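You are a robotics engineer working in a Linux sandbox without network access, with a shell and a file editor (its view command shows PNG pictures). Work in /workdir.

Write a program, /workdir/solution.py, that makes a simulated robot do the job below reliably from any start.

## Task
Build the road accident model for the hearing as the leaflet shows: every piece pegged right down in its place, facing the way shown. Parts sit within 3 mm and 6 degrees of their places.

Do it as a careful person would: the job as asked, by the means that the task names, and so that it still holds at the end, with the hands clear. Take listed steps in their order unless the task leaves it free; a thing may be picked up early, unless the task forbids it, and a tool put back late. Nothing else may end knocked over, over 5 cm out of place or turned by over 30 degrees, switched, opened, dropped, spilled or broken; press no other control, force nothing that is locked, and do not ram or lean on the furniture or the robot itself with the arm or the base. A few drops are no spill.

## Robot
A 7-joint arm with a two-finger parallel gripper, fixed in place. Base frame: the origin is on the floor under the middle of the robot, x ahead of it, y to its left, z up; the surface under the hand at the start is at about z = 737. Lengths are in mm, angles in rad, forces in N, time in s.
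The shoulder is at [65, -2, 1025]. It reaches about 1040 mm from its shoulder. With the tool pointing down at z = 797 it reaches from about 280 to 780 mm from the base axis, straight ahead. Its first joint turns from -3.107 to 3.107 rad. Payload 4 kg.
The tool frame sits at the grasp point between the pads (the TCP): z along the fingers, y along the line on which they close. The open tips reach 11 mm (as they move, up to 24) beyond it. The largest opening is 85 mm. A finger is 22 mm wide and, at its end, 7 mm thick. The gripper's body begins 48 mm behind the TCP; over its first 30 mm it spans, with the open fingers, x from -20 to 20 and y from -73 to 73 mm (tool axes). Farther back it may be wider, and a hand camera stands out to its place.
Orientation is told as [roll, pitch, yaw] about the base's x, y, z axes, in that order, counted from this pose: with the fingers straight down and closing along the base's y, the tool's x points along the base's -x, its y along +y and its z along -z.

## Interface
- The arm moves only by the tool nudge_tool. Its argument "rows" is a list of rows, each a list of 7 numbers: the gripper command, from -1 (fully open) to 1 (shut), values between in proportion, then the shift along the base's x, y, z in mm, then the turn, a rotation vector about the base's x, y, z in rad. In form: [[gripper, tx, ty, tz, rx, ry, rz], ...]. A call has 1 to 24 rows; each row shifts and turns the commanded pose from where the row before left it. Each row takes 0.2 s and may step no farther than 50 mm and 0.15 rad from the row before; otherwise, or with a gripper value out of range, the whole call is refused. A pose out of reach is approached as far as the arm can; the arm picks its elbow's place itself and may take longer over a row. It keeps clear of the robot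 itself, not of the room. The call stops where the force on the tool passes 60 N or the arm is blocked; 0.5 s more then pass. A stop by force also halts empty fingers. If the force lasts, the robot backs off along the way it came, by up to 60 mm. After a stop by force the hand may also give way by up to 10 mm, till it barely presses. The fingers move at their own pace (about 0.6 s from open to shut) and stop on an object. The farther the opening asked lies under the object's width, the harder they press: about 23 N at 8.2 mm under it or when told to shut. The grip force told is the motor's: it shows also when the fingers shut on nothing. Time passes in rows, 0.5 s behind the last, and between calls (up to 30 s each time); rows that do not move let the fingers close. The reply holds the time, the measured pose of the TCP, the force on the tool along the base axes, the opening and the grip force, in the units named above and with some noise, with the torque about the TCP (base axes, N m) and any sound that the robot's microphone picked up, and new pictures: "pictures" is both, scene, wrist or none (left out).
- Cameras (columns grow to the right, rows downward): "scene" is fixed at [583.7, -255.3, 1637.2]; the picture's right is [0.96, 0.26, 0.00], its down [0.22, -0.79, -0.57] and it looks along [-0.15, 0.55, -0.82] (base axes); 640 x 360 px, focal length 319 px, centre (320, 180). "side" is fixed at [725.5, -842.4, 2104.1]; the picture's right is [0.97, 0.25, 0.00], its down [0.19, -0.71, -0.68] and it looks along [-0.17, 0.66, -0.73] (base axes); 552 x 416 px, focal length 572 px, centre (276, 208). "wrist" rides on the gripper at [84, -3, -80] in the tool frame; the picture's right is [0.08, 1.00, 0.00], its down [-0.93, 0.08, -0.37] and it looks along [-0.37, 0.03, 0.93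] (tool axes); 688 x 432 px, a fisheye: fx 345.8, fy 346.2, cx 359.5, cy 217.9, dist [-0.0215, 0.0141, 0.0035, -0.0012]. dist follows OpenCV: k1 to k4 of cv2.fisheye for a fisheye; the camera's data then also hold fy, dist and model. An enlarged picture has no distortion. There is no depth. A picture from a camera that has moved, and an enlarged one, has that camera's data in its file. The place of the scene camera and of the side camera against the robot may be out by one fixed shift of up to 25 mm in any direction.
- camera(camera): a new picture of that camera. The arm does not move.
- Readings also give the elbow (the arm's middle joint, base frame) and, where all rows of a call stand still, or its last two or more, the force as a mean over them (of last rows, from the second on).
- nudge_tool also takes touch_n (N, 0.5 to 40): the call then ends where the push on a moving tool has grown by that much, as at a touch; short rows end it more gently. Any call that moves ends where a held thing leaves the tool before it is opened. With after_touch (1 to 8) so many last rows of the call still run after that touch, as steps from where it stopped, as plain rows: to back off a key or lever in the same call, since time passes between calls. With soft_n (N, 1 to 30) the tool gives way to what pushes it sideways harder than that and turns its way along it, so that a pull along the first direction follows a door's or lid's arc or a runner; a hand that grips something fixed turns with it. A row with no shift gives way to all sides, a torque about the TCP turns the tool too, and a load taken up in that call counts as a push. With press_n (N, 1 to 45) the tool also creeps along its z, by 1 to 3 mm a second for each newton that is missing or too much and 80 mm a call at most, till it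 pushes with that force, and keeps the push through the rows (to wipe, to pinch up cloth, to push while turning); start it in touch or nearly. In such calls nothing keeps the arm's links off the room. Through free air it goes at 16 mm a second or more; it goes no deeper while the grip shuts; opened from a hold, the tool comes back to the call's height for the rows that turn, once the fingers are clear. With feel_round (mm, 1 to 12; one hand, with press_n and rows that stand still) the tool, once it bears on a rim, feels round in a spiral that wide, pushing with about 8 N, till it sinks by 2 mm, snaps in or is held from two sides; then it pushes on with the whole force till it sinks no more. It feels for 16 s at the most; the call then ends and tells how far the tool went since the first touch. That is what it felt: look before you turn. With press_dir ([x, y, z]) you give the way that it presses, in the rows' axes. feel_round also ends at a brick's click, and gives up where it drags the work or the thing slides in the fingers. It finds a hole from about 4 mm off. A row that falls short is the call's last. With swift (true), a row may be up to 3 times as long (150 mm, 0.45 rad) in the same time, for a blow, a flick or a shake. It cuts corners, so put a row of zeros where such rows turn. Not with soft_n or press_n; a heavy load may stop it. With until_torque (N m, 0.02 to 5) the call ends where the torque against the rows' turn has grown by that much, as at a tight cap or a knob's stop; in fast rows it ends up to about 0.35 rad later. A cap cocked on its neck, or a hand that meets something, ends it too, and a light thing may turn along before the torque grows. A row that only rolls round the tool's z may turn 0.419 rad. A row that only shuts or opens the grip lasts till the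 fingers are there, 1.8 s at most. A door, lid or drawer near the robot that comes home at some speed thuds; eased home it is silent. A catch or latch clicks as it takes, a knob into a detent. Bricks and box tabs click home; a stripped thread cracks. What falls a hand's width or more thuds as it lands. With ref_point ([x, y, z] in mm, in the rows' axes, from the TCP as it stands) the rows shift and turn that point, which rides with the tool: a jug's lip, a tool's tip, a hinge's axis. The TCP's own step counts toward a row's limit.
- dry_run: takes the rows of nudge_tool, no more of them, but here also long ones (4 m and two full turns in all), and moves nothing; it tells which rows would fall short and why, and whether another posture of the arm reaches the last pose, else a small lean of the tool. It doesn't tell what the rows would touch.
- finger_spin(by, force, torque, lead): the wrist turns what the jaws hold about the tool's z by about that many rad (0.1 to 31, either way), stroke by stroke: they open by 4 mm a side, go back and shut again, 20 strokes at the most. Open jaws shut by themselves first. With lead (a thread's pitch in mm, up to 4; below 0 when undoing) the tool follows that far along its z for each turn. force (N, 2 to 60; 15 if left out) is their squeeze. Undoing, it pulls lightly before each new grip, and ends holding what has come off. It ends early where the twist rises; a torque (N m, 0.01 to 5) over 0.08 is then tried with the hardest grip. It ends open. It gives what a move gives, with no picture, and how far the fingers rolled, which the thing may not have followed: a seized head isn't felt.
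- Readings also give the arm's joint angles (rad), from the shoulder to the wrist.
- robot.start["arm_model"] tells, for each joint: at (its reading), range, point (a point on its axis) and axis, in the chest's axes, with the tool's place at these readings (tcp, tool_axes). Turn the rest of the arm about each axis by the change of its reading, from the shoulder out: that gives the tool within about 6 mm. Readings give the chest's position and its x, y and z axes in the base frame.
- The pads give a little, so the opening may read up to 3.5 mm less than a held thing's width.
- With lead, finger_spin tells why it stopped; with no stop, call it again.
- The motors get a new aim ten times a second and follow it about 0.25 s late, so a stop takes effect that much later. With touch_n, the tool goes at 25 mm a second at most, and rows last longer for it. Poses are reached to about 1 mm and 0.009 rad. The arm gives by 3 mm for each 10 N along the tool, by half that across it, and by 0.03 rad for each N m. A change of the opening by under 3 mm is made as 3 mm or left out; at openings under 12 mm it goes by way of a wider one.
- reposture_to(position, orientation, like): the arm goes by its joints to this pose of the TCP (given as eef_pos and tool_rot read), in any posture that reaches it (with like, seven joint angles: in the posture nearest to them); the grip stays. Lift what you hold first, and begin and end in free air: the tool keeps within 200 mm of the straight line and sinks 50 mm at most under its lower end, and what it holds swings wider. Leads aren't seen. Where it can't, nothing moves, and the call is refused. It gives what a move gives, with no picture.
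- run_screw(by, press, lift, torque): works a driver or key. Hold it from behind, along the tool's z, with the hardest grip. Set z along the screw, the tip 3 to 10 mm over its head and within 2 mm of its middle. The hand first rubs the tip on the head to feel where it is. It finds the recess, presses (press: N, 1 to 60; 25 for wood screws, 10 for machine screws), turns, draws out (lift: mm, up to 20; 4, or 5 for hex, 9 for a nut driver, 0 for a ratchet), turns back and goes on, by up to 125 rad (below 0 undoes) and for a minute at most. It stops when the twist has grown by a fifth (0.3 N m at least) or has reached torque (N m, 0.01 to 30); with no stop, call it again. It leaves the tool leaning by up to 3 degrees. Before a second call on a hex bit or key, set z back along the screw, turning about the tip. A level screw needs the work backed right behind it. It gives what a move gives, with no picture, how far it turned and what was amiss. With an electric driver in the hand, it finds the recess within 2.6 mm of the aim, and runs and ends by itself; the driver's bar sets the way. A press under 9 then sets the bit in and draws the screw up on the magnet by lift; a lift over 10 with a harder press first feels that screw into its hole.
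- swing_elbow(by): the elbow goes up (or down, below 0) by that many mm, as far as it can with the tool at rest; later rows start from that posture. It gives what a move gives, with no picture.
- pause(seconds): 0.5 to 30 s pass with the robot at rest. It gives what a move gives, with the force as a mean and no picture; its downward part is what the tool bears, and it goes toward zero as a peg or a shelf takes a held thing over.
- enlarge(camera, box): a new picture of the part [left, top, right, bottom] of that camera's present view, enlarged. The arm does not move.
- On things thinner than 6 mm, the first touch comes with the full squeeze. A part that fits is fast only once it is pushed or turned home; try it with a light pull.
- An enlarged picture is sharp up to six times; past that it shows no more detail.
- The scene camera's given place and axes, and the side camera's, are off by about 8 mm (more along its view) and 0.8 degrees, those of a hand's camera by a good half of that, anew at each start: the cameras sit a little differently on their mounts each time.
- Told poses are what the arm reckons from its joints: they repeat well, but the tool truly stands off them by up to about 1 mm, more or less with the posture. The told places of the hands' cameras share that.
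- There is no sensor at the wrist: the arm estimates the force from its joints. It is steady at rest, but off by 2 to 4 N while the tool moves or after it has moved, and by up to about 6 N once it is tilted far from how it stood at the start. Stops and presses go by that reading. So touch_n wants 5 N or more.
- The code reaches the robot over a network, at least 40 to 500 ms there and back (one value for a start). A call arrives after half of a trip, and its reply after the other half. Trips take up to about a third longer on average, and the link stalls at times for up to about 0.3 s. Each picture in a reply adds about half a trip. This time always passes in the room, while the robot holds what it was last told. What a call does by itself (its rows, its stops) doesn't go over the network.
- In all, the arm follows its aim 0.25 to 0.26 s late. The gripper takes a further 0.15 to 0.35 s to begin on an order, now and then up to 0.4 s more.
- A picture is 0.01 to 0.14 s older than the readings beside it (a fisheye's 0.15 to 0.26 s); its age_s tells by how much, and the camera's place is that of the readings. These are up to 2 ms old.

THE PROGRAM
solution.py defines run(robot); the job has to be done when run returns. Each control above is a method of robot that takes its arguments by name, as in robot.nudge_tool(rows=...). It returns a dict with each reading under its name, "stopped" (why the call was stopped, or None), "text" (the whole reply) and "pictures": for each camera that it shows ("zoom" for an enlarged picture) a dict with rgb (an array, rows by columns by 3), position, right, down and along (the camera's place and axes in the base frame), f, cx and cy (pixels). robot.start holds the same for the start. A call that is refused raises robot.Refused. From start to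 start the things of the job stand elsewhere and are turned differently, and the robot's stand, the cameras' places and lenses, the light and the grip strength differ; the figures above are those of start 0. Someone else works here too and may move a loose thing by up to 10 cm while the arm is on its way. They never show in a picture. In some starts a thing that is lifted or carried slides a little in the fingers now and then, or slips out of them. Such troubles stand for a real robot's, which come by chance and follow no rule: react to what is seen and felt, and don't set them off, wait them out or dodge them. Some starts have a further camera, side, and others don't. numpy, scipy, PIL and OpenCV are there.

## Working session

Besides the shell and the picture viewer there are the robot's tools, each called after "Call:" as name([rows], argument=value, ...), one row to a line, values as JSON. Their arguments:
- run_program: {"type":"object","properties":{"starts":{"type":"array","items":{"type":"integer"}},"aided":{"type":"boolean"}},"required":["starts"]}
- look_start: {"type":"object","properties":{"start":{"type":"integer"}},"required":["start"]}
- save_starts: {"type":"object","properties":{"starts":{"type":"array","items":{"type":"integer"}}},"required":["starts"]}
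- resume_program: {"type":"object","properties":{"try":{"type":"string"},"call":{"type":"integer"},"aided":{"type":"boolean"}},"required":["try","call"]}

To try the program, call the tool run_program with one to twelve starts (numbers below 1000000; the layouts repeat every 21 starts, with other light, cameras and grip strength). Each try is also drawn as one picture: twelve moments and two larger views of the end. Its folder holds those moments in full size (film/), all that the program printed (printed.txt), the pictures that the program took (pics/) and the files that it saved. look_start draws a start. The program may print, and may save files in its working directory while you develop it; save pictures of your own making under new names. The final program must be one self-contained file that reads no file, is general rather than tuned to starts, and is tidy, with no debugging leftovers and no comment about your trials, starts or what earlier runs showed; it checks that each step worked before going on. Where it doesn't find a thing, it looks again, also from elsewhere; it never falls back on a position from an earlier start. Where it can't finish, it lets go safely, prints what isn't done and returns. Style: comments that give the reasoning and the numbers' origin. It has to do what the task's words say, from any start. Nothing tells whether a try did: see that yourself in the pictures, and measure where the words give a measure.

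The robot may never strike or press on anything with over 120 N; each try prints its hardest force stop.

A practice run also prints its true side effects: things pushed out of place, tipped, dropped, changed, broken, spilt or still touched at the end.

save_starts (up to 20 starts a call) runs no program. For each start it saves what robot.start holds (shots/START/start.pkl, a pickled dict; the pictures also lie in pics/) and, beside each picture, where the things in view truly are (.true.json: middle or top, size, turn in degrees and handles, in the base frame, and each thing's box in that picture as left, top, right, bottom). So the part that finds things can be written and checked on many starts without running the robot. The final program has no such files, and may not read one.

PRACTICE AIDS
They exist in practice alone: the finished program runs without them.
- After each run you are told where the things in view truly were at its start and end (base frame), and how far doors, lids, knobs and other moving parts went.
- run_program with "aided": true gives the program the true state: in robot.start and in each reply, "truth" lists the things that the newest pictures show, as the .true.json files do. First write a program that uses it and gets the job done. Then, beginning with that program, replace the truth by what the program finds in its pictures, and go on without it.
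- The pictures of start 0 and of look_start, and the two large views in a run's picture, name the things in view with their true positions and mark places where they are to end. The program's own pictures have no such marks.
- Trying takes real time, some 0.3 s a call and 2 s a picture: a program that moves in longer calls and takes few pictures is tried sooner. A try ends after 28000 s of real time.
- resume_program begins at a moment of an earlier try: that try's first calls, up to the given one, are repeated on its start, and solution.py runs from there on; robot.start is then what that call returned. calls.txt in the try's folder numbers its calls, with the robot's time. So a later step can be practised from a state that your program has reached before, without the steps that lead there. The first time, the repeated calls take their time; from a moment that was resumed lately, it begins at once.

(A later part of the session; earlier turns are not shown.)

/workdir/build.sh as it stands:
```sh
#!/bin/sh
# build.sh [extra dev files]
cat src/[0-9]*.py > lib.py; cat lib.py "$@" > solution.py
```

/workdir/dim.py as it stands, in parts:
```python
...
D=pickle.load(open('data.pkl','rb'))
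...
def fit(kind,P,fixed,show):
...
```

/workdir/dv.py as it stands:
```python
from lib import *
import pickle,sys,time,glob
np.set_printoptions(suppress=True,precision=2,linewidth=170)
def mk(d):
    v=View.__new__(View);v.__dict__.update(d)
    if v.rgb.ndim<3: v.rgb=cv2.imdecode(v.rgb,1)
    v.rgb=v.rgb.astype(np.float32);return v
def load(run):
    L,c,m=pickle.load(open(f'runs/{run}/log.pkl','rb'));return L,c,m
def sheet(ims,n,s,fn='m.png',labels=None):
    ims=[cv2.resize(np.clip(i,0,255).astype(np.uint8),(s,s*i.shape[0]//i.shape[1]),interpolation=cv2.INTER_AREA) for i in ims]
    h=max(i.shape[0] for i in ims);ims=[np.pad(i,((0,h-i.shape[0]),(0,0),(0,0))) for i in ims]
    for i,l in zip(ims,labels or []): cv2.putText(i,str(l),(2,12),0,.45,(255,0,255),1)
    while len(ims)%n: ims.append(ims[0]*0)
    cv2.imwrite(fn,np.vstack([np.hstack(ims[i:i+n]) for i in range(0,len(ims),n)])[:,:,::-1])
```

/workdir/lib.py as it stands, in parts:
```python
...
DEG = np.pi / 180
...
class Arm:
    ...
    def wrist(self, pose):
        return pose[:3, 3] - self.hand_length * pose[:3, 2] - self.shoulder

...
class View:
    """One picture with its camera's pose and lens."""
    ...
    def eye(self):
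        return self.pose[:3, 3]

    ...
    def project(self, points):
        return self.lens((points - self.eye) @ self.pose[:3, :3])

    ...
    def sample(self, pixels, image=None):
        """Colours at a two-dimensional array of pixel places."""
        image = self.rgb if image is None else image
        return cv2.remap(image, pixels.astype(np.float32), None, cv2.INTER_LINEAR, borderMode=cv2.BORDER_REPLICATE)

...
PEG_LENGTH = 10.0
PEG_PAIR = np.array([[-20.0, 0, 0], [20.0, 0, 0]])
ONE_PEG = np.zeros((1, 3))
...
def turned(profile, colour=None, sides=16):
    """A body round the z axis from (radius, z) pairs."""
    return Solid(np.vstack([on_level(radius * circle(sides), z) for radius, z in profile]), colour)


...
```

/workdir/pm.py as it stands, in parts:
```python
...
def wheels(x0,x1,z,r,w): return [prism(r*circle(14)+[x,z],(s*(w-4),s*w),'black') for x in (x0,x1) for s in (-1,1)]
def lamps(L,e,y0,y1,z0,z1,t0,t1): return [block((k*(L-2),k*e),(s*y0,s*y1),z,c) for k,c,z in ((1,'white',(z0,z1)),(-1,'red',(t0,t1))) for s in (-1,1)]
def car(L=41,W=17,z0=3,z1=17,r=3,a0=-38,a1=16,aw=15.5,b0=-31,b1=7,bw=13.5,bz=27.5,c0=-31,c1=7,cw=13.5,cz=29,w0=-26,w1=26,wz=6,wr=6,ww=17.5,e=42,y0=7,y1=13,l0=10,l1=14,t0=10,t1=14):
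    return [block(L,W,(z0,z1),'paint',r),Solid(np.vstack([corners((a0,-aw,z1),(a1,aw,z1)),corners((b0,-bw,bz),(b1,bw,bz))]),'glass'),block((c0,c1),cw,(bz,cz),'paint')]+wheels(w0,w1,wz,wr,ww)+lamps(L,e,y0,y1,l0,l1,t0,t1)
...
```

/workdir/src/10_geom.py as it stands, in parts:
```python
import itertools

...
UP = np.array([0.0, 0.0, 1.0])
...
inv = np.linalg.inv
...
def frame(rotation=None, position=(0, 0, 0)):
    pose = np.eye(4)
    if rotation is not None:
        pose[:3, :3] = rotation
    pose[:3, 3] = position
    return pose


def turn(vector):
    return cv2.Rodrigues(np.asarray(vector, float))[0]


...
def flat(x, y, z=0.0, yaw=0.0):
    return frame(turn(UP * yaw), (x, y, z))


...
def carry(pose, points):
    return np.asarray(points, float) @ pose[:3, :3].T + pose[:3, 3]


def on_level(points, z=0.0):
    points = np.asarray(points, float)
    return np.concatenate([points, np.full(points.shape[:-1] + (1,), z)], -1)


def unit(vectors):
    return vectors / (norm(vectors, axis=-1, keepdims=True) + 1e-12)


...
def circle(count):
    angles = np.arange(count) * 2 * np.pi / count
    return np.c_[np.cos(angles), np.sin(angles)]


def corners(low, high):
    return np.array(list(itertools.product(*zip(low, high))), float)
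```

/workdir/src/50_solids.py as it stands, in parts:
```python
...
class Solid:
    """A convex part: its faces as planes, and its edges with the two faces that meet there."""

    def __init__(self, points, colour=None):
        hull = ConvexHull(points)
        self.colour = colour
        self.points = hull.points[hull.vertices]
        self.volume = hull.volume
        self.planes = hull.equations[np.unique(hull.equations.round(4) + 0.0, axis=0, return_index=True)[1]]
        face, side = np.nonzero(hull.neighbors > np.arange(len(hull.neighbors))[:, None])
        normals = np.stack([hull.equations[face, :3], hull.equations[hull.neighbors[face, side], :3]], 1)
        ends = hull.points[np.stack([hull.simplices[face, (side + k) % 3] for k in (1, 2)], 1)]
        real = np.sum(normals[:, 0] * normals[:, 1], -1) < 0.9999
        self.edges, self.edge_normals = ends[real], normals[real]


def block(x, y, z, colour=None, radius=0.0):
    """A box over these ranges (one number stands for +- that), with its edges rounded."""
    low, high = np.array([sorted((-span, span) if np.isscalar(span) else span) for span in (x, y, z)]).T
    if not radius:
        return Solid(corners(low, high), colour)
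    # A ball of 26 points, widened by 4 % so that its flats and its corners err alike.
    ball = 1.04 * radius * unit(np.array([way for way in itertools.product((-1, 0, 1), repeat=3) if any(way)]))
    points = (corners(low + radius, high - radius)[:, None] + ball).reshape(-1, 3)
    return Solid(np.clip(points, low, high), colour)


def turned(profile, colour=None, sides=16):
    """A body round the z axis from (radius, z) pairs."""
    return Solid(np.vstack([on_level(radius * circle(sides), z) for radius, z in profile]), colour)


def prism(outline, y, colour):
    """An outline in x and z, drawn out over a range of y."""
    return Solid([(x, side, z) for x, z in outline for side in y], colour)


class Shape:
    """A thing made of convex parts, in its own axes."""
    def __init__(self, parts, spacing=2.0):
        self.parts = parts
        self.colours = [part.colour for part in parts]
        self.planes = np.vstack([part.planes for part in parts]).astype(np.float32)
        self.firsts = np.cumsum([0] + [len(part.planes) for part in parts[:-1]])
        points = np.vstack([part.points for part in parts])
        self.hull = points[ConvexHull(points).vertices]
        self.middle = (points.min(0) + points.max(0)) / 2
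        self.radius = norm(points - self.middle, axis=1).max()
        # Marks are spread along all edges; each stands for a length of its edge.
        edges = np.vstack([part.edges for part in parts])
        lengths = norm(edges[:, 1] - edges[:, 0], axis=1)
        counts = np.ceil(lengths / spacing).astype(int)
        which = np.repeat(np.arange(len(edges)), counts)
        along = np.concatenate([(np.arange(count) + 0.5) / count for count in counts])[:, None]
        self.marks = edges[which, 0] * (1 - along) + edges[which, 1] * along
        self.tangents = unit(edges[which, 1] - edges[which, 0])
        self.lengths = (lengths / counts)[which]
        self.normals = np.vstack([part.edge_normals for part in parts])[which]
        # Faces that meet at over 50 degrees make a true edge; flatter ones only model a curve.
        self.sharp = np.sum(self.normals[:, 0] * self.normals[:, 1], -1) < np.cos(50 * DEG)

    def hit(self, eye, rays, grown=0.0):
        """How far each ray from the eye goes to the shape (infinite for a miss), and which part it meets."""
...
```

View /workdir/m.png

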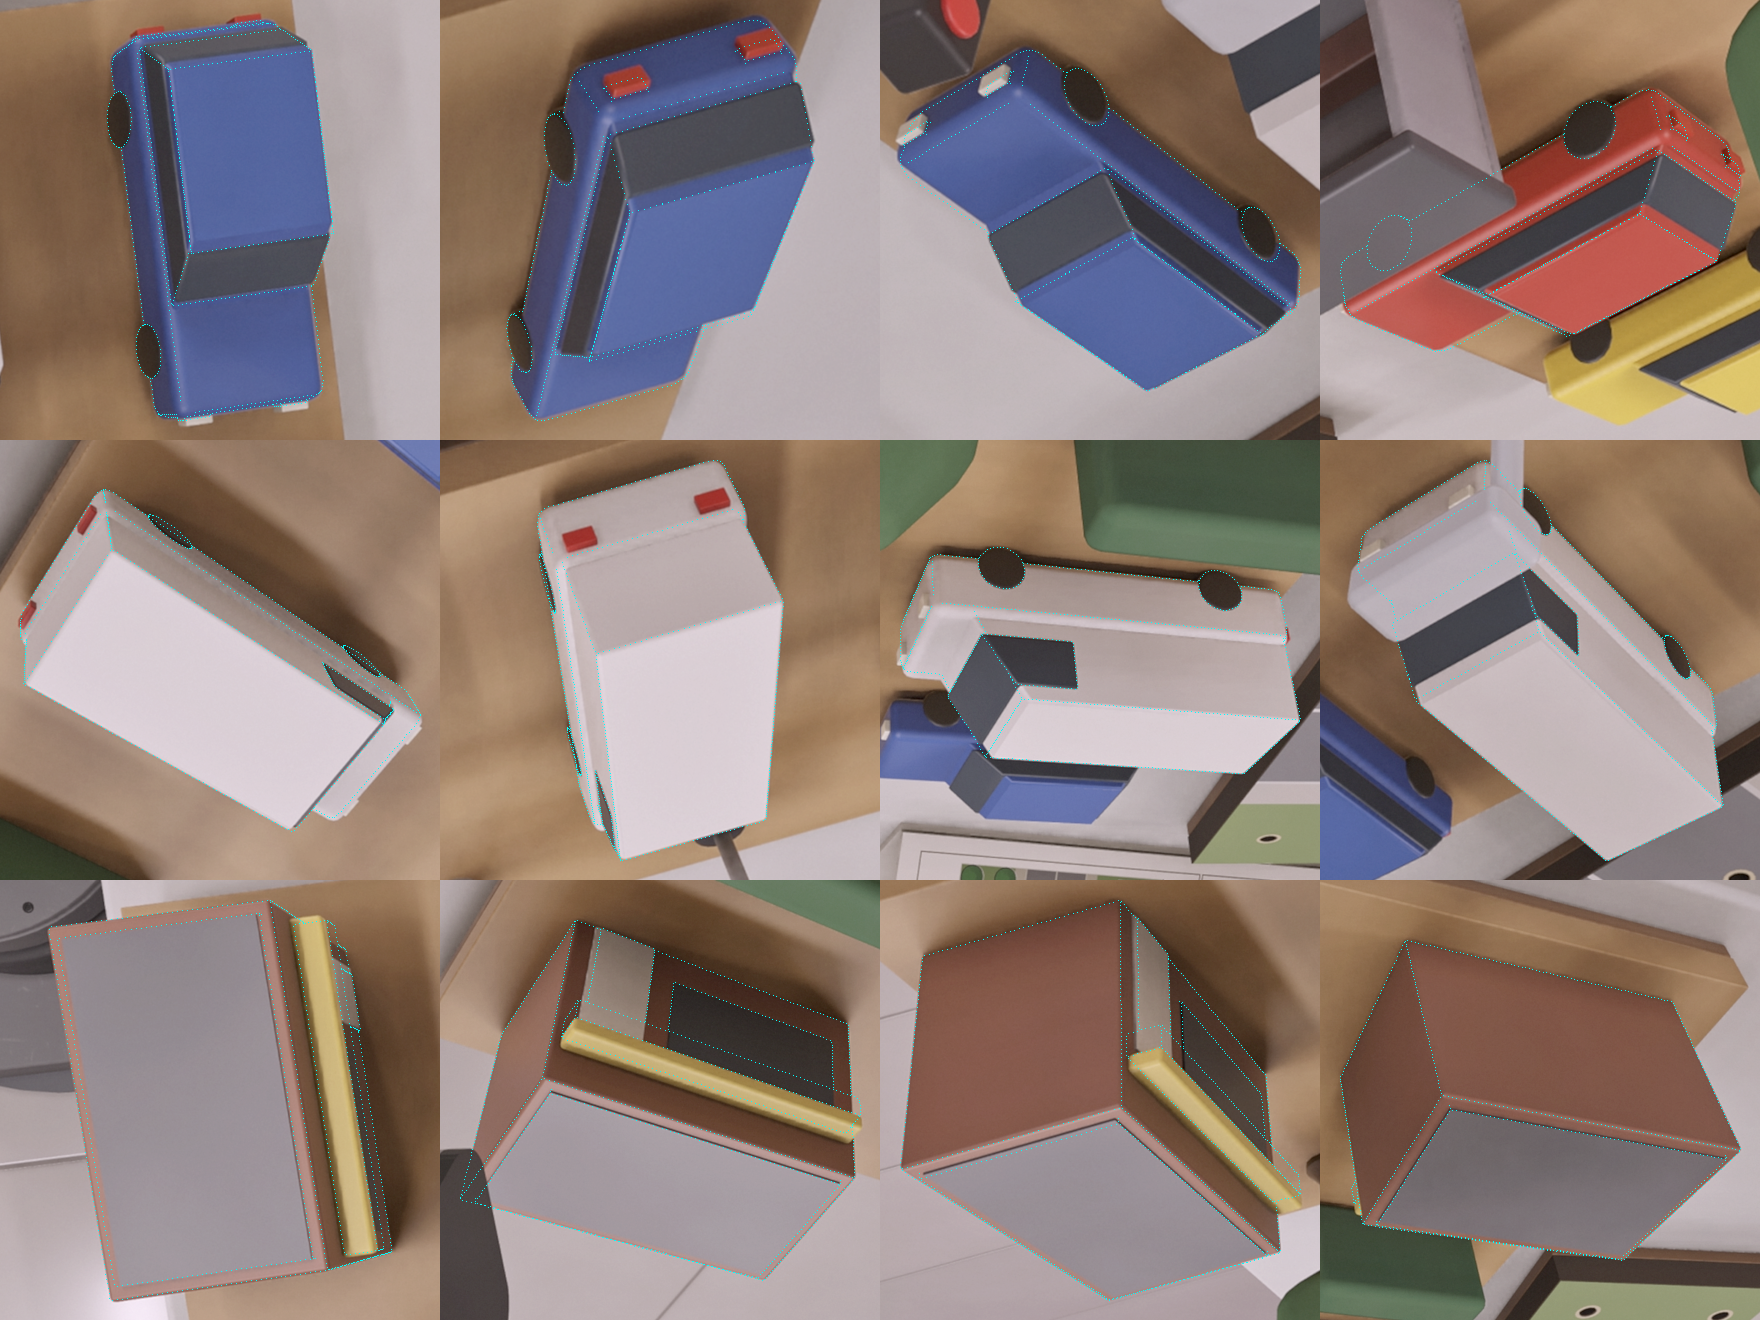

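```bash
cd /workdir; python3 - <<'E'
import re
s=open('src/50_solids.py').read()
s=s.replace('def __init__(self, points, colour=None):\n        hull','def __init__(self, points, colour=None, smooth=False):\n        hull')
s=s.replace('''        real = np.sum(normals[:, 0] * normals[:, 1], -1) < 0.9999
        self.edges, self.edge_normals = ends[real], normals[real]
''','''        flatness = np.sum(normals[:, 0] * normals[:, 1], -1)
        real = flatness < 0.9999
        self.edges, self.edge_normals = ends[real], normals[real]
        # Faces that meet at over 40 degrees make a true edge; flatter ones only model a curve.
        self.sharp = (flatness[real] < np.cos(40 * DEG)) & (not smooth)
''')
s=s.replace('''        # Faces that meet at over 50 degrees make a true edge; flatter ones only model a curve.
        self.sharp = np.sum(self.normals[:, 0] * self.normals[:, 1], -1) < np.cos(50 * DEG)
''','''        self.sharp = np.concatenate([part.sharp for part in parts])[which]
''').replace("return Solid(np.clip(points, low, high), colour)","return Solid(np.clip(points, low, high), colour, smooth=True)")
open('src/50_solids.py','w').write(s)
s=open('pm.py').read()
s=s.replace("F=dict(",'''def car(L=41.8,W=17,z0=3,z1=17,r=3.2,a0=-39,a1=18,aw=15,b0=-30,b1=5,bz=29,g0=19,g1=27,h0=-38,h1=16.3,k0=-32,k1=7.6,gw=15.4,w0=-26,w1=26,wz=6.5,wr=6.3,ww=17.4,e=42.8,y0=8,y1=14,l0=10,l1=14,t0=10,t1=14):
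    return [block(L,W,(z0,z1),'paint',r),prism([(a0,z1-.1),(a1,z1-.1),(b1,bz),(b0,bz)],(-aw,aw),'paint'),prism([(h0,g0),(h1,g0),(k1,g1),(k0,g1)],(-gw,gw),'glass')]+wheels(w0,w1,wz,wr,ww)+lamps(L,e,y0,y1,l0,l1,t0,t1)
def van(L=49,W=19,z0=3,z1=19,r=3,a0=-48,a1=39,aw=17.4,b1=26.5,bz=43,g0=25.5,g1=39,gx0=36.2,gx1=28.8,s0=12.3,w0=-30.3,w1=30.3,wz=6.5,wr=6.3,ww=19.4,e=49.8,y0=10,y1=16,l0=11,l1=15,t0=11,t1=15):
    return [block(L,W,(z0,z1),'white',r),prism([(a0,z1-.5),(a1,z1-.5),(b1,bz),(a0,bz)],(-aw,aw),'white'),prism([(s0,g0),(gx0,g0),(gx1,g1),(s0,g1)],(-aw-.3,aw+.3),'glass')]+wheels(w0,w1,wz,wr,ww)+lamps(L,e,y0,y1,l0,l1,t0,t1)
def shop(L=37.8,W=21.8,H=51.7,rl=35.5,rw=19.7,rz=52.5,al=36,ay=-29,ay1=-24,a0=36,a1=39,w0=-32,w1=12,wz0=9,wz1=30,d0=17.7,d1=31.6,dz=32):
    return [block(L,W,(0,H),'brick'),block(rl,rw,(H-1,rz),'slate'),block(al,(ay,ay1),(a0,a1),'yellow'),block((w0,w1),(-W-.5,-W+1),(wz0,wz1),'glass'),block((d0,d1),(-W-.5,-W+1),(0,dz),'cream')]
F=dict(''')
open('pm.py','w').write(s)
E
sed -i "s/;print('  Q',np.array(Q));print('  dz.*//" dim.py
./build.sh;python3 dim.py car:2 van:3 shop:1,2 hedge:2 house:2,8 shelter:1,2 light:2,3 lamp:2,3 tree:2,3,4
```

```text
car L=42.1 W=17.0 z0=2.9 z1=16.9 r=3.1 a0=-38.3 a1=17.8 aw=15.5 b0=-30.9 b1=5.4 bz=28.5 g0=19.0 g1=26.9 h0=-38.9 h1=16.6 k0=-32.5 k1=7.3 gw=15.7 w0=-26.1 w1=26.1 wz=6.6 wr=6.2 ww=17.2 e=42.1 y0=8.1 y1=14.3 l0=10.9? l1=13.8? t0=8.4? t1=14.0?
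van L=49.3 W=19.3 z0=2.5? z1=20.6? r=3.3 a0=-48.0 a1=38.7? aw=17.5 b1=26.5 bz=42.2? g0=25.1? g1=38.4? gx0=36.4 gx1=27.9? s0=12.4 w0=-30.3 w1=30.5 wz=6.0? wr=6.3 ww=19.2 e=50.4 y0=10.2 y1=16.2 l0=11.1? l1=16.6? t0=13.4? t1=13.5?
shop L=37.9 W=21.8 H=51.7 rl=35.2 rw=19.1 rz=52.6 al=35.9 ay=-28.9 ay1=-24.1 a0=38.6? a1=39.4? w0=-32.3 w1=12.1 wz0=9.4 wz1=29.9? d0=17.7 d1=33.2 dz=32.1?
hedge L=30.0 W=8.0 H=35.8? r=3.9
house L=35.0 W=22.9 H=45.1 rl=36.9 rw=24.7 rz=65.2 w0=14.1 w1=29.0 wz0=17.8 wz1=33.2? d=7.9 dz=30.0?
shelter L=30.5 y0=-11.8? y1=12.2? f=2.3 H=43.2 rl=33.0 r0=-14.0? r1=14.0? rz=46.3 t=2.2 sy=-11.3? bl=23.8 b0=0.7? bz0=9.5? bz1=14.3?
light br=7.8 bz=3.8 pr=2.5 W=6.9 y0=-6.0 y1=5.9 z0=42.7 z1=74.6 lr=4.2 ly=-7.0 l0=49.3 ld=9.4 r=1.4
lamp br=8.0 bz=2.9? sr=5.7 s1=6.1 sz=20.7? sz2=24.2? pr=2.8 pr1=2.6 W=6.0 y0=-26.1 y1=3.2 z0=95.9? z1=105.1? r=2.0?
tree br=7.9 bz=1.8 tr=4.5 tr1=3.9 r0=7.2? z0=32.9? r1=19.5 z1=44.5 r2=20.2 z2=51.2? r3=18.3 z3=66.1? r4=7.9 z4=81.0 r5=1.0? z5=82.0?
```

View /workdir/m.png

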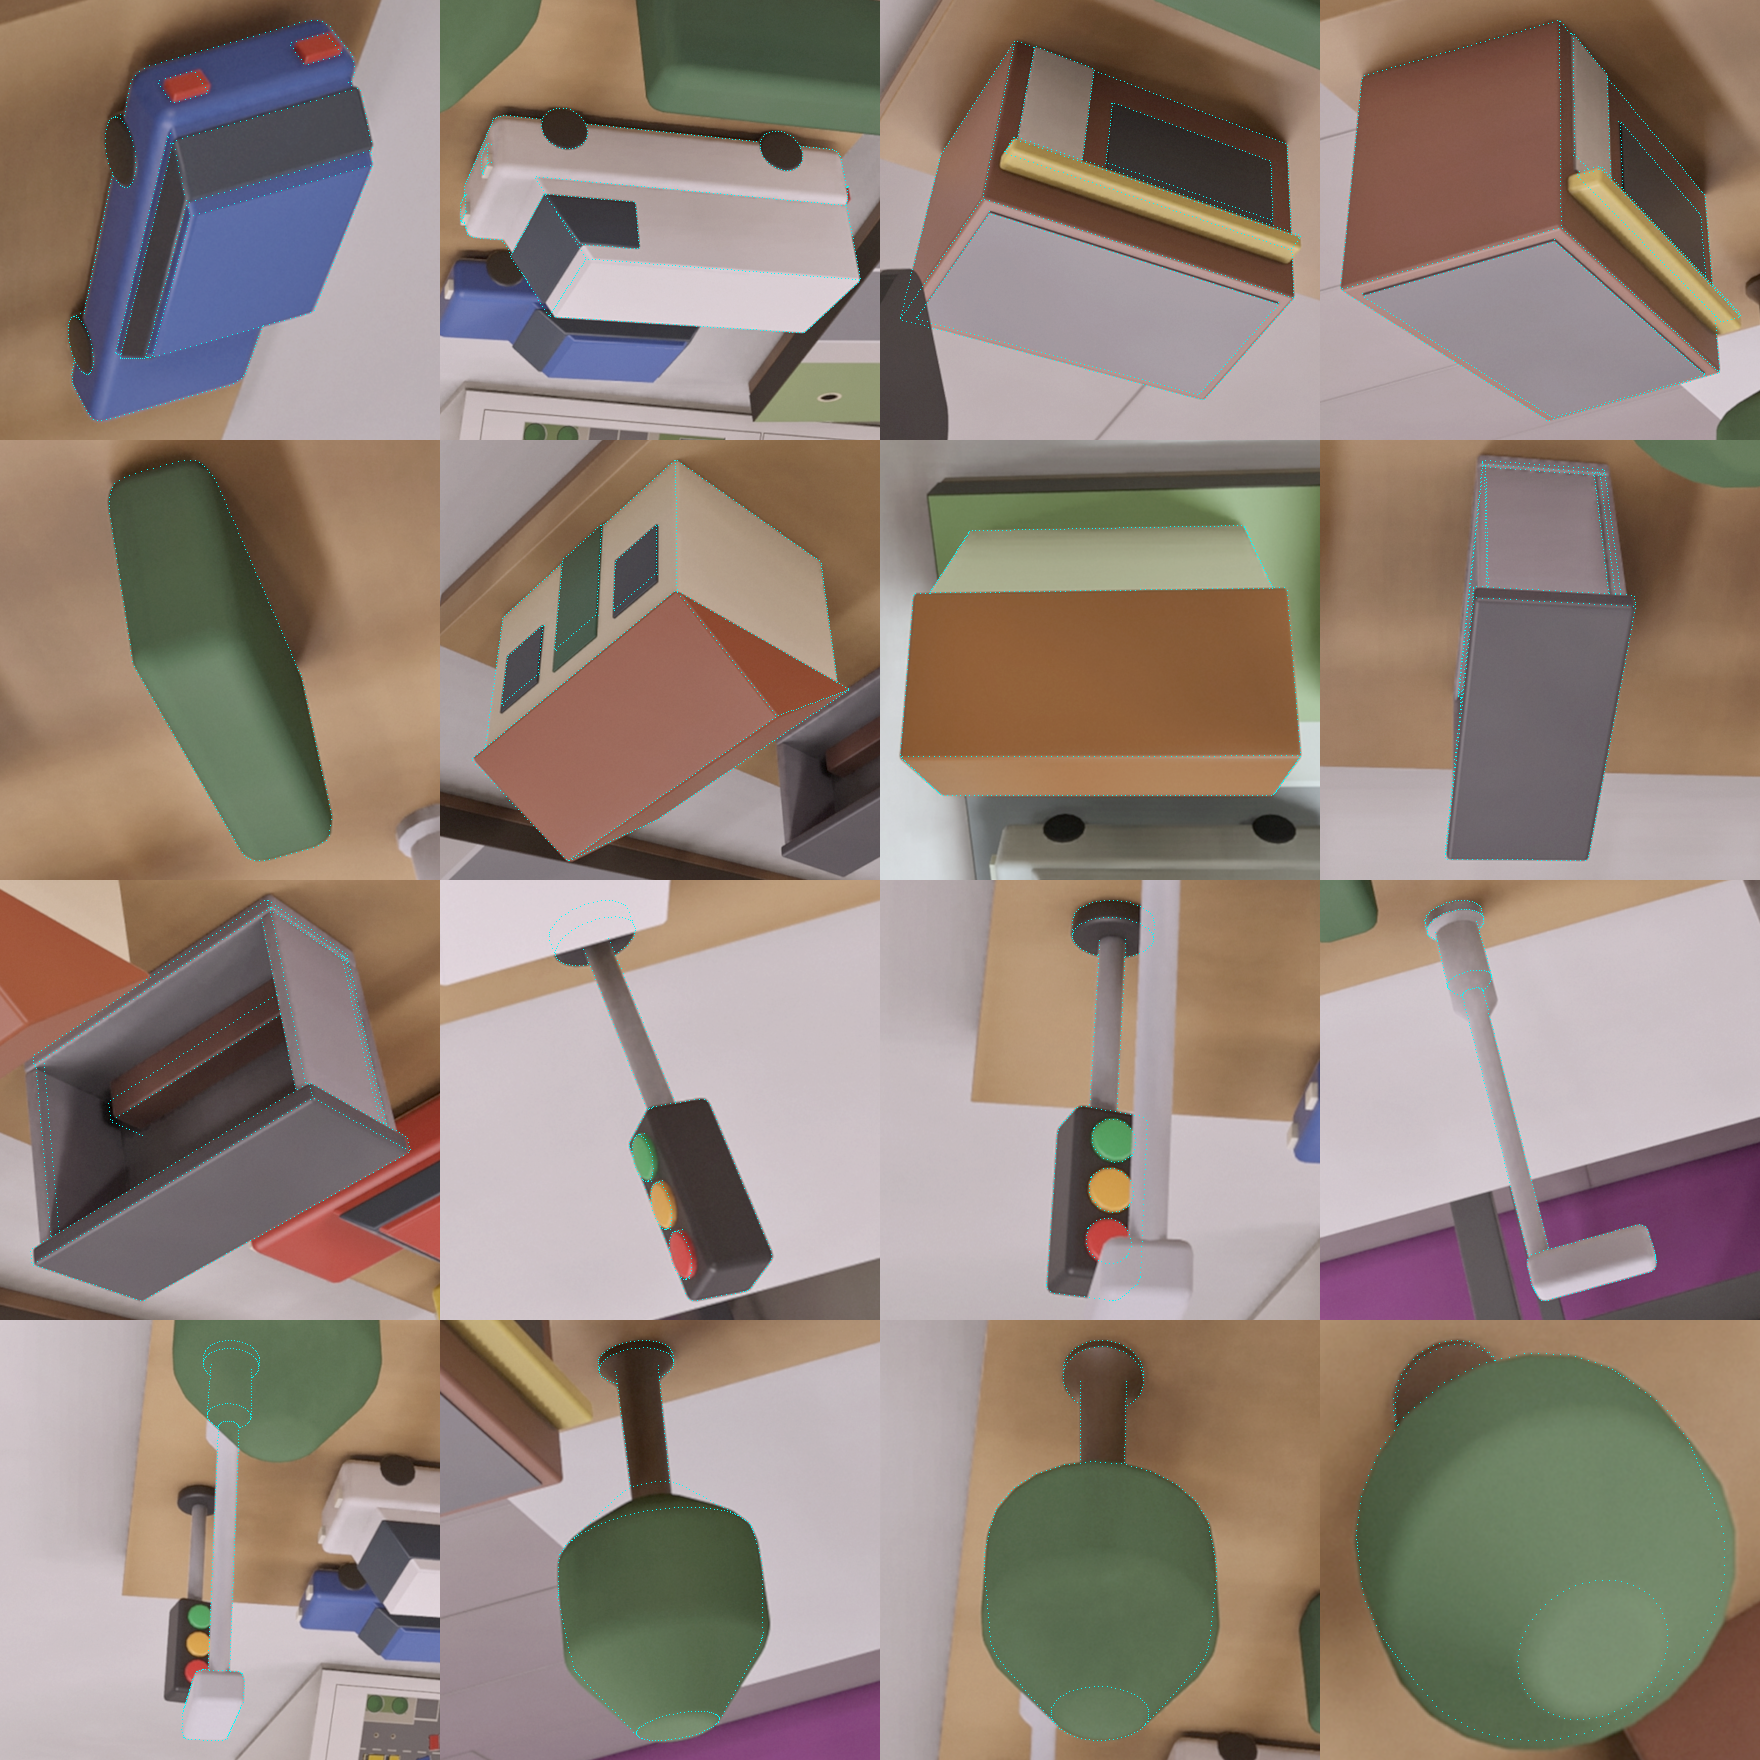

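```bash
cd /workdir; cat > dim2.py <<'E'
from dim import *
for k in D:
    for d in D[k]: d['pose'][2,3]-=.55
def tree(br=8,bz=3,tr=4.5,tr1=4.5,r0=7,z0=34,r1=20,z1=46,r3=19,z3=65,r4=8,z4=82):
    return [turned([(br,0),(br,bz)],'bark',20),turned([(tr,bz-1),(tr1,z0+1)],'bark',12),Solid(turned([(r0,z0),(r1,z1),(r3,z3),(r4,z4)],'leaf',24).points,'leaf',True)]
F['tree']=tree
out=[]
for k,show,ch,fx in [('car',[4],dict(L=42,r=3,aw=15.5,gw=15.8,e=43.2,a0=-39.5,h0=-39,k0=-32.5,b0=-30.5,ww=17.3),'L W bz z0'),('van',[2],dict(z1=21,e=50.2,l0=13,l1=17,t0=13,t1=17,aw=17.5,gx1=28),'L W bz z0'),
 ('shop',[2],dict(ay1=-21.8,a0=39,a1=43,dz=34,wz1=32,d1=33,wz0=10),'ay1 H'),('house',[],dict(W=22.9,dz=36,wz1=34,d=8,w0=14,w1=29,rz=65.9),'rz'),('shelter',[2],dict(bz0=12,bz1=16,rz=46.8,L=30.8),'rz'),
 ('light',[],dict(z0=43,lr=4.2,l0=49.7,ld=9.4,ly=-7),'z1'),('lamp',[2,7],dict(sr=6,s1=6,sz=26,sz2=30,z0=96,y1=3),'z1'),('tree',[2,-3],{},'z4')]:
    P={n:float(p.default) for n,p in inspect.signature(F[k]).parameters.items()};P.update(ch)
    out+=fit(k,P,fx.split(),show)[:len(show)]
sheet(out,4,440)
E
python3 dim2.py
```

```text
car z1=17.3 r=3.0 a0=-38.5 a1=17.7 aw=15.5 b0=-31.0 b1=5.4 g0=19.5 g1=27.4 h0=-39.0 h1=16.6 k0=-32.6 k1=7.3 gw=15.7 w0=-26.2 w1=26.0 wz=7.0 wr=6.2 ww=17.2 e=43.6 y0=8.0 y1=14.0 l0=10.3? l1=14.2 t0=10.3 t1=14.1
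van z1=21.8 r=2.7 a0=-48.0 a1=38.8 aw=17.5 b1=26.5 g0=25.6 g1=39.0 gx0=36.3 gx1=27.3? s0=12.4 w0=-30.4 w1=30.4 wz=6.5 wr=6.3 ww=19.1 e=50.5 y0=10.0 y1=16.0 l0=14.1? l1=18.1? t0=14.7? t1=17.9?
shop L=38.0 W=21.9 rl=35.3 rw=19.3 rz=52.5 al=36.0 ay=-29.0 a0=38.9 a1=42.4 w0=-32.4 w1=12.0 wz0=9.3 wz1=32.0 d0=17.8 d1=33.2 dz=34.1?
house L=35.0 W=22.8 H=45.7 rl=37.0 rw=24.7 w0=14.1 w1=29.0 wz0=18.3? wz1=33.8? d=8.0 dz=37.6
shelter L=30.5 y0=-11.9? y1=12.3? f=2.6 H=43.5 rl=33.0 r0=-13.9? r1=14.2? t=2.1 sy=-11.1? bl=24.5? b0=0.6? bz0=11.2? bz1=15.1?
light br=7.8 bz=4.0 pr=2.5 W=7.0 y0=-6.0 y1=5.9 z0=42.9 lr=4.2 ly=-7.0 l0=49.6 ld=9.5 r=1.5
lamp br=8.0 bz=2.8? sr=5.8 s1=6.1 sz=26.6? sz2=29.8? pr=2.8 pr1=2.6 W=6.1 y0=-26.1 y1=3.1 z0=95.9 r=1.9
tree br=7.9 bz=2.1 tr=4.5 tr1=3.9 r0=7.7? z0=33.6? r1=20.0 z1=45.9 r3=20.0 z3=65.9 r4=7.6
```

View /workdir/m.png

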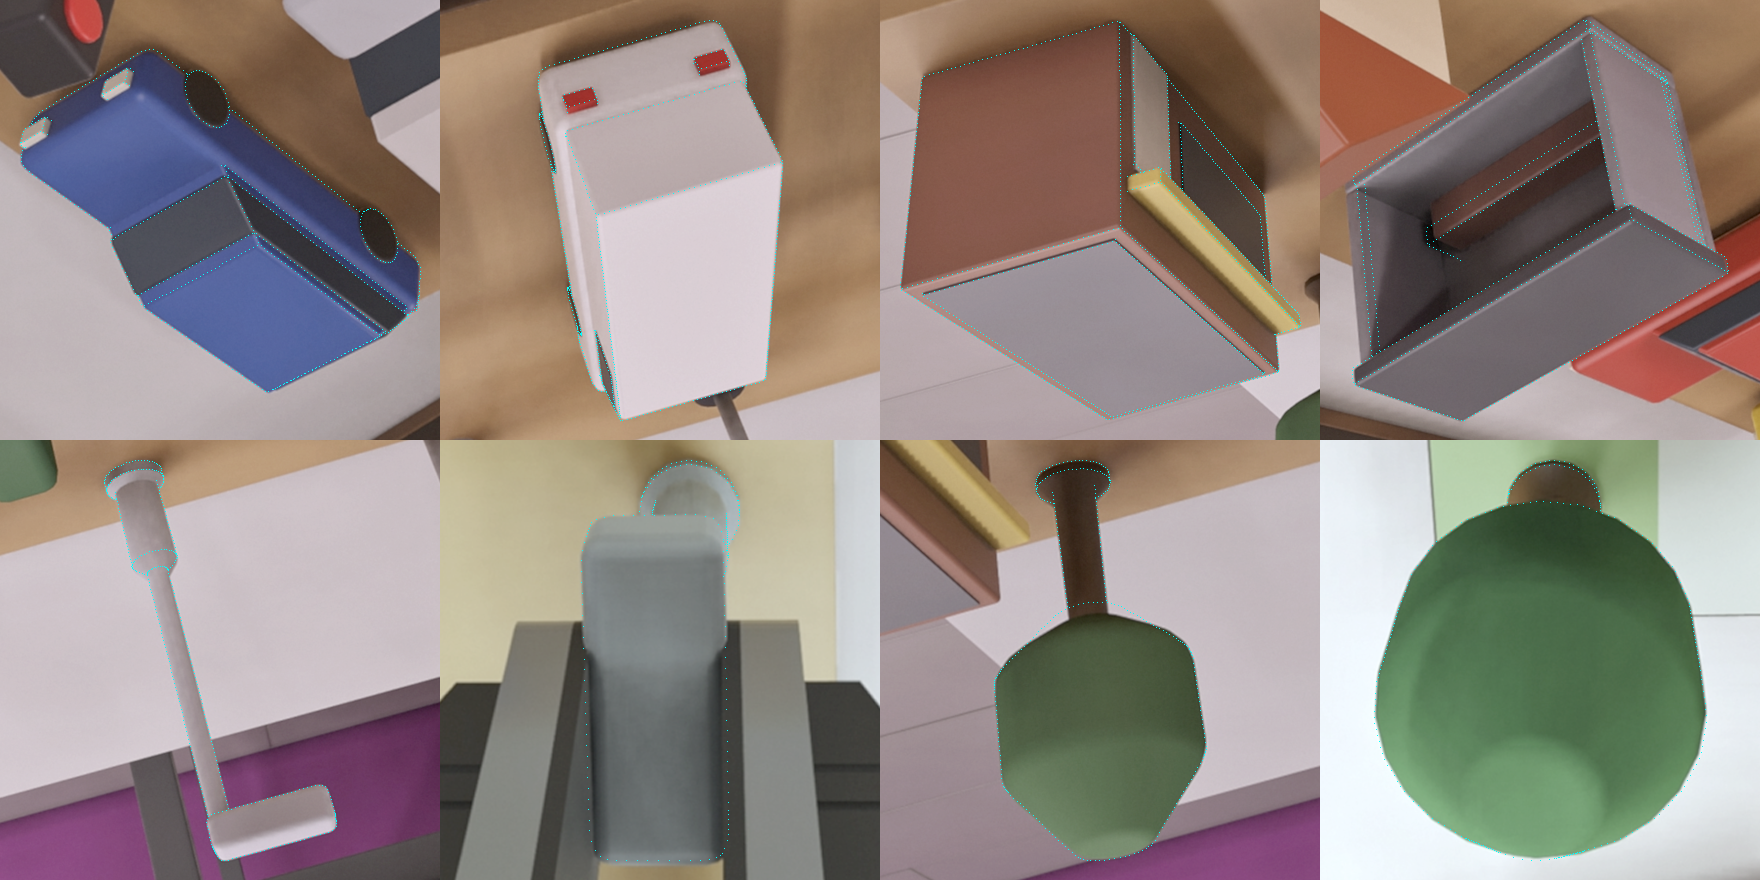

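```bash
cd /workdir; sed -i 's/^def turned(profile, colour=None, sides=16):/def turned(profile, colour=None, sides=16, smooth=False):/; s/for radius, z in profile\]), colour)/for radius, z in profile]), colour, smooth)/' src/50_solids.py
cat > src/55_kit.py <<'E'
# ---------------------------------------------------------------- the kit's pieces
# A piece's origin lies between its pegs, on the face of the board that it stands on.
# Vehicles head along +x; doors, awning, open side, signal lamps and lamp arm face -y.
# The sizes come from fitting these models to close pictures taken from all sides.

SIDES = (-1, 1)
ACROSS_X, ACROSS_Y, ACROSS_Z = np.eye(3)


class Kind:
    """A sort of piece: its model and the ways to grip it.

    A grip is (closing direction, middle between the pads, width, reluctance to use it).
    `twins` are the turns about z after which the piece looks the same."""

    def __init__(self, parts, pegs, grips, twins=(0.0,)):
        peg = turned([(1.2, -PEG_LENGTH), (2.9, -7.5), (2.9, 3.0 if len(pegs) == 2 else 1.0)], sides=10)
        self.shape = Shape(parts + [Solid(peg.points + place, "wood", smooth=True) for place in pegs])
        self.pegs, self.grips, self.twins = pegs, grips, twins
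        # Boxes round the larger parts and the pegs do for keeping clear.
        self.bulk = Shape([Solid(corners(part.points.min(0), part.points.max(0)))
                           for part in self.shape.parts if part.volume > 200], spacing=8.0)
        self.weight_at = np.average([part.points.mean(0) for part in parts], 0, [part.volume for part in parts])
        self.rests = self.find_rests()
        self.aspects = {}

    def find_rests(self):
        """The poses in which the piece can lie on the plane z = 0: hull faces under its centre of weight."""
        planes = Solid(self.shape.hull).planes
        heights = -(planes[:, :3] @ self.weight_at + planes[:, 3])
        rests = []
        for k in np.argsort(heights):
            down = planes[k, :3]
            under = np.all(planes[:, :3] @ (self.weight_at + heights[k] * down) + planes[:, 3] < 0.01)
            known = any(-down @ turn(UP * twin) @ rest[2, :3] > np.cos(20 * DEG)
                        for rest in rests for twin in self.twins)
            if under and not known and down[2] > -0.99:
                rests.append(frame(Rotation.align_vectors([-UP], [down])[0].as_matrix(), -UP * planes[k, 3]))
        return rests


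def vehicle(paint, length, width, waist, cabin, glass, axle):
    """Half length and width, the body's height, side outlines of cabin and glazing, and half the wheelbase."""
    roof = cabin[-1][1]
    parts = [block(length, width, (3, waist), paint, 3), prism(cabin, (1.5 - width, width - 1.5), paint),
             prism(glass, (1.25 - width, width - 1.25), "glass")]
    for end, side in itertools.product(SIDES, SIDES):
        parts.append(prism(6.3 * circle(14) + [end * axle, 6.7], (side * (width - 4), side * (width + 0.2)), "black"))
        parts.append(block((end * (length - 1), end * (length + 1.5)), (side * (width - 9), side * (width - 3)),
                           (waist - 7.2, waist - 3.4), "white" if end > 0 else "red"))
    grips = [(ACROSS_Y, (x, 0, waist / 2 + 2), 2 * width, abs(x) / 8) for x in (0, -24, 24)]
    return Kind(parts, PEG_PAIR, grips + [(ACROSS_Z, (-1, 0, (roof + 3) / 2), roof - 3, 1)])


def car(paint):
    return vehicle(paint, 42, 17, 17.2, [(-38.6, 17), (17.8, 17), (5.4, 29), (-31, 29)],
                   [(-39, 19.4), (16.6, 19.4), (7.3, 27.3), (-32.6, 27.3)], 26.1)


def van():
    return vehicle("white", 49, 19, 21.8, [(-48, 21.3), (38.8, 21.3), (26.5, 43), (-48, 43)],
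                   [(12.4, 25.6), (36.8, 25.6), (29.1, 39), (12.4, 39)], 30.4)


def hedge():
    grips = [(ACROSS_Y, (0, 0, 20), 16, 0), (ACROSS_X, (0, 0, 22), 60, 0.3), (ACROSS_Z, (0, 0, 18), 36, 1)]
    return Kind([block(30, 8, (0, 36), "hedge", 4)], PEG_PAIR, grips, (0.0, np.pi))


def shop():
    front = (-22.4, -21)
    parts = [block(37.9, 21.9, (0, 51.8), "brick"), block(35.3, 19.3, (51, 52.5), "slate"),
             block(36, (-29, -21.8), (38.9, 42.5), "yellow"),
             block((-32.4, 12), front, (9.3, 32), "glass"), block((17.8, 33.2), front, (0, 34), "cream")]
    grips = [(ACROSS_X, (0, 0, 36), 76, 0), (ACROSS_X, (0, 0, 26), 76, 0.3),
             (ACROSS_Y, (0, -3.5, 41), 51, 2), (ACROSS_Z, (0, 0, 26), 52, 2)]
    return Kind(parts, PEG_PAIR, grips + [(ACROSS_Y, (22 * end, 0, 18), 44, 3) for end in SIDES])


def house():
    front = (-23.3, -22)
    roof = Solid([(37 * end, y, z) for end in SIDES for y, z in ((-24.8, 45.9), (24.8, 45.9), (0, 66))], "tile")
    parts = [block(35, 22.8, (0, 46.4), "cream"), roof, block(8, front, (0, 37.6), "hedge")]
    parts += [block((14 * side, 29 * side), front, (18.3, 34), "glass") for side in SIDES]
    grips = [(ACROSS_X, (0, 0, 51), 74, 0), (ACROSS_Y, (0, 0, 46), 49.6, 2.5), (ACROSS_X, (0, 0, 22), 70, 2)]
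    return Kind(parts, PEG_PAIR, grips + [(ACROSS_Y, (20 * end, 0, 20), 46.6, 3) for end in SIDES])


def bus_shelter():
    parts = [block(30.7, 12, (0, 3.1), "steel"), block(30.7, (9.8, 12), (2, 44), "steel"),
             block(33, 14, (43.4, 46.9), "slate"), block(24.5, (0.6, 11), (12.5, 16), "bark")]
    parts += [block((28.4 * end, 30.7 * end), (-11.3, 11), (2, 44), "steel") for end in SIDES]
    grips = [(ACROSS_X, (0, 0, 44), 66, 0), (ACROSS_Y, (0, 0, 45), 28, 1.5),
             (ACROSS_X, (0, 0, 20), 61.4, 2), (ACROSS_Z, (0, 0, 23.5), 47, 2)]
    return Kind(parts, PEG_PAIR, grips)


def traffic_light():
    parts = [turned([(7.9, 0), (7.9, 4)], "black", 20), turned([(2.5, 3), (2.5, 44)], "steel", 12),
             block(7, 6, (43, 75), "black", 1.5)]
    parts += [prism(4.2 * circle(12) + [0, z], (-7, -5), colour)
              for z, colour in ((49.6, "green"), (59.1, "yellow"), (68.6, "red"))]
    return Kind(parts, ONE_PEG, [(ACROSS_X, (0, 0, 60), 14, 0), (ACROSS_Y, (0, -0.3, 60), 12.6, 0.5)])


def round_grips(z, width, reluctance):
    return [(way, (0, 0, z), width, reluctance) for way in on_level(circle(24)[:12])]


def street_lamp():
    parts = [turned([(8, 0), (8, 3)], "zinc", 20), turned([(6, 2), (6, 26.6), (2.8, 30)], "zinc", smooth=True),
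             turned([(2.8, 27), (2.6, 97)], "zinc", 12), block(6, (-26, 3), (96, 105), "zinc", 2)]
    grips = [(ACROSS_X, (0, -5, 101), 12, 0), (ACROSS_Y, (0, -11.5, 101), 29, 1.5)]
    return Kind(parts, ONE_PEG, grips + round_grips(60, 5.4, 3)[::3])


def tree():
    parts = [turned([(7.9, 0), (7.9, 2.2)], "bark", 20), turned([(4.5, 1), (3.9, 37)], "bark", 12),
             turned([(7, 35), (20, 46), (20, 66), (7.6, 82)], "leaf", 24, smooth=True)]
    return Kind(parts, ONE_PEG, round_grips(56, 40, 0), tuple(np.arange(0, 360, 30) * DEG))


def make_kit():
    return {"blue car": car("blue"), "red car": car("red"), "yellow car": car("yellow"), "van": van(),
            "hedge": hedge(), "shop": shop(), "house": house(), "traffic light": traffic_light(),
            "street lamp": street_lamp(), "bus shelter": bus_shelter(), "tree": tree()}


# ---------------------------------------------------------------- the hand's shape


def tip_reach(opening):
    """The fingers swing on links 57.5 mm long: their tips lie 11 mm beyond the TCP when open, 24 when shut."""
    return np.sqrt(57.5 ** 2 - (opening / 2 - 5.7) ** 2) - 33.0


@functools.lru_cache(maxsize=None)
def gripper_shape(opening, camera=None):
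    """Fingers, links and palm in the tool's axes; given the camera's place, also that and the wrist."""
    half, tip = opening / 2, tip_reach(opening)
    finger = [(half, tip), (half + 7.5, tip), (half + 14.5, tip - 7), (half + 15.5, tip - 38), (half, tip - 38)]
    links = [(half + 1, tip - 40), (half + 15, tip - 36), (half + 31, tip - 47), (63, -60), (69, -92), (7, -80)]
    parts = [Solid([(x * end, y * side, z) for y, z in outline for end in SIDES])
             for outline, x in ((finger, 11), (links, 20)) for side in SIDES]
    parts.append(block(38, 42, (-150, -64)))
    if camera is not None:
        x, y, z = camera
        parts += [turned([(50, -360), (50, -140)], sides=8), block((0, 90), 50, (-180, -135)),
                  block((40, x + 27), (y - 24, y + 24), (z - 40, z + 10))]
    return Shape(parts, spacing=15.0)


E
sed -i 's/^import itertools/import functools\nimport itertools/' src/10_geom.py; ./build.sh
cat > col.py <<'E'
from dv import *
t=time.time();K=make_kit();print(time.time()-t)
for n,k in K.items(): print(n,len(k.shape.planes),len(k.shape.marks),len(k.bulk.marks),k.weight_at.round(),[tuple(r[2,:3].round(1).tolist()) for r in k.rests] if n not in('red car','yellow car') else '')
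D=pickle.load(open('data.pkl','rb'));C={}
road=on_level(np.array([(x,y) for x in range(-170,171,20) for y in (-60,0,30)]))
L,c,m=load('008_start6');v=mk(L[0][1]);W={6:np.median(v.sample(v.project(carry(flat(509,293,755,-50.6*DEG),road))[None])[0],0)}
v=View([r for t,_,r in pickle.load(open('runs/004_start3/log.pkl','rb')) if t=='board'][1]['pictures']['zoom']);W[3]=np.median(v.sample(v.project(carry(flat(503,358,756,-40*DEG),road))[None])[0],0);print(W)
for k in D:
    for d,p in zip(D[k],pickle.load(open(f'fit_{k}.pkl','rb'))[1]):
        if d['tag']=='grip': continue
        v=mk(d['v']);S=K[d['name']].shape;e=carry(inv(p),v.eye);r=unit(S.middle+np.random.uniform(-1,1,(4000,3))*np.ptp(S.hull,axis=0)/2-e);t,j=S.hit(e,r);ok=np.isfinite(t);X=e+r[ok]*t[ok,None];j=j[ok]
        c=v.sample(v.project(carry(p,X))[None])[0]/W[d['start']]*W[d['start']].mean();l=np.log(c+20);f=np.c_[l[:,0]-l[:,1],l[:,2]-l[:,1],l.mean(1)]
        for q in set(j): C.setdefault((S.colours[q],d['start']),[]).append(f[(j==q)&(X[:,2]>0)])
for k in sorted(C):
    f=np.vstack(C[k])
    if len(f)>10: print(k,len(f),np.median(f,0),(np.percentile(f,84,0)-np.percentile(f,16,0))/2)
E
python3 col.py
```

```text
0.1289825439453125
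blue car 222 1968 288 [-5. -0. 15.] [(-0.0, 0.0, -1.0), (0.0, 1.0, -0.1), (-0.0, -1.0, -0.1), (0.0, 0.5, 0.8), (-0.0, -0.5, 0.8), (0.6, 0.0, 0.8)]
red car 222 1968 288 [-5. -0. 15.] 
yellow car 222 1968 288 [-5. -0. 15.] 
van 222 2150 316 [-2.  0. 22.] [(0.0, 1.0, -0.1), (-0.0, -1.0, -0.1), (-0.0, 0.0, -1.0), (0.0, -0.5, 0.9), (0.0, 0.5, 0.9), (1.0, 0.0, -0.1), (0.9, 0.0, 0.3), (-1.0, 0.0, 0.2)]
hedge 122 940 92 [-0. -0. 18.] [(-0.0, -1.0, 0.0), (-0.0, 0.0, -1.0), (1.0, 0.0, 0.0), (0.8, 0.0, 0.6)]
shop 74 1208 300 [ 0. -1. 27.] [(-0.0, -1.0, 0.0), (-0.0, 0.0, -1.0), (0.0, 1.0, 0.2), (0.0, 0.8, -0.6), (0.0, 0.4, 0.9), (-0.0, -0.4, 0.9), (-1.0, 0.0, 0.0), (1.0, 0.0, 0.0), (-0.5, 0.0, 0.9), (0.5, 0.0, 0.9)]
house 73 1021 268 [ 0. -0. 29.] [(0.0, 1.0, 0.0), (-0.0, -1.0, 0.0), (0.0, 0.6, -0.8), (-0.0, -0.6, -0.8), (0.0, 0.4, 0.9), (-0.0, -0.4, 0.9), (1.0, 0.0, 0.0), (-1.0, 0.0, 0.0), (0.6, 0.0, 0.8), (-0.6, 0.0, 0.8)]
traffic light 178 1084 100 [-0. -0. 49.] [(-0.0, -1.0, -0.0), (0.0, 1.0, -0.0), (1.0, 0.0, -0.0), (-1.0, 0.0, -0.0), (-0.0, 0.0, -1.0)]
street lamp 170 1348 144 [-0. -4. 56.] [(1.0, 0.0, -0.0), (-1.0, 0.0, -0.0), (-0.0, -1.0, -0.0), (0.5, -0.9, -0.0), (-0.5, -0.9, -0.0), (0.0, 1.0, 0.2), (-0.0, 0.0, -1.0)]
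bus shelter 80 1224 316 [-0.  3. 24.] [(-0.0, -1.0, 0.0), (0.0, 1.0, 0.0), (-0.0, 0.0, -1.0), (1.0, 0.0, 0.1), (-1.0, 0.0, 0.1), (-0.7, 0.0, 0.7), (0.7, 0.0, 0.7)]
tree 132 1408 136 [-0. -0. 55.] [(1.0, 0.1, 0.0), (-0.1, 0.8, -0.6), (-0.0, 0.0, -1.0)]
{6: array([153.17, 162.58, 169.38], dtype=float32), 3: array([99.12, 90.2 , 95.22], dtype=float32)}
('bark', 3) 2338 [ 0.22 -0.24  3.94] [0.03 0.09 0.24]
('bark', 6) 2124 [ 0.2  -0.3   3.89] [0.08 0.07 0.31]
('black', 3) 17578 [ 0.07 -0.06  3.99] [0.06 0.07 0.25]
('black', 6) 14499 [ 0.01 -0.04  4.22] [0.06 0.09 0.21]
('blue', 3) 13015 [-0.21  0.45  4.61] [0.07 0.05 0.23]
('blue', 6) 11875 [-0.32  0.39  4.65] [0.11 0.09 0.23]
('brick', 3) 7728 [ 0.36 -0.22  4.38] [0.05 0.04 0.21]
('brick', 6) 2506 [ 0.38 -0.3   4.7 ] [0.04 0.04 0.1 ]
('cream', 3) 5218 [ 0.1  -0.25  4.73] [0.05 0.09 0.27]
('cream', 6) 3069 [ 0.04 -0.27  4.91] [0.05 0.1  0.15]
('glass', 3) 10956 [-0.04  0.04  4.21] [0.06 0.06 0.21]
('glass', 6) 8832 [-0.06  0.05  4.29] [0.06 0.04 0.32]
('green', 3) 696 [-0.64 -0.59  4.6 ] [0.17 0.08 0.15]
('green', 6) 124 [-0.58 -0.44  4.7 ] [0.16 0.07 0.16]
('hedge', 3) 18889 [-0.26 -0.31  4.26] [0.05 0.02 0.3 ]
('hedge', 6) 11993 [-0.29 -0.33  4.43] [0.01 0.02 0.19]
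('leaf', 3) 18906 [-0.27 -0.36  4.36] [0.02 0.02 0.16]
('leaf', 6) 21548 [-0.32 -0.43  4.44] [0.02 0.03 0.25]
('red', 3) 8989 [ 0.86 -0.15  4.54] [0.09 0.03 0.11]
('red', 6) 14951 [0.76 0.11 4.75] [0.26 0.06 0.31]
('slate', 3) 21287 [-0.    0.    4.68] [0.01 0.01 0.19]
('slate', 6) 15421 [ 0.   -0.01  4.74] [0.01 0.01 0.15]
('steel', 3) 9172 [ 0.06 -0.04  4.64] [0.04 0.05 0.3 ]
('steel', 6) 9738 [ 0.02 -0.05  4.12] [0.03 0.04 0.46]
('tile', 3) 13560 [ 0.55 -0.32  4.32] [0.08 0.06 0.16]
('tile', 6) 15362 [ 0.5  -0.5   4.46] [0.05 0.07 0.17]
('white', 3) 16881 [-0.   -0.03  5.22] [0.02 0.03 0.15]
('white', 6) 11135 [ 0.01 -0.03  5.35] [0.01 0.01 0.12]
('yellow', 3) 10405 [ 0.08 -0.82  4.92] [0.05 0.17 0.18]
('yellow', 6) 9426 [ 0.14 -0.8   4.97] [0.02 0.17 0.1 ]
('zinc', 3) 7580 [-0.01 -0.02  5.06] [0.03 0.04 0.22]
('zinc', 6) 7640 [-0.02 -0.01  5.2 ] [0.01 0.01 0.11]
```

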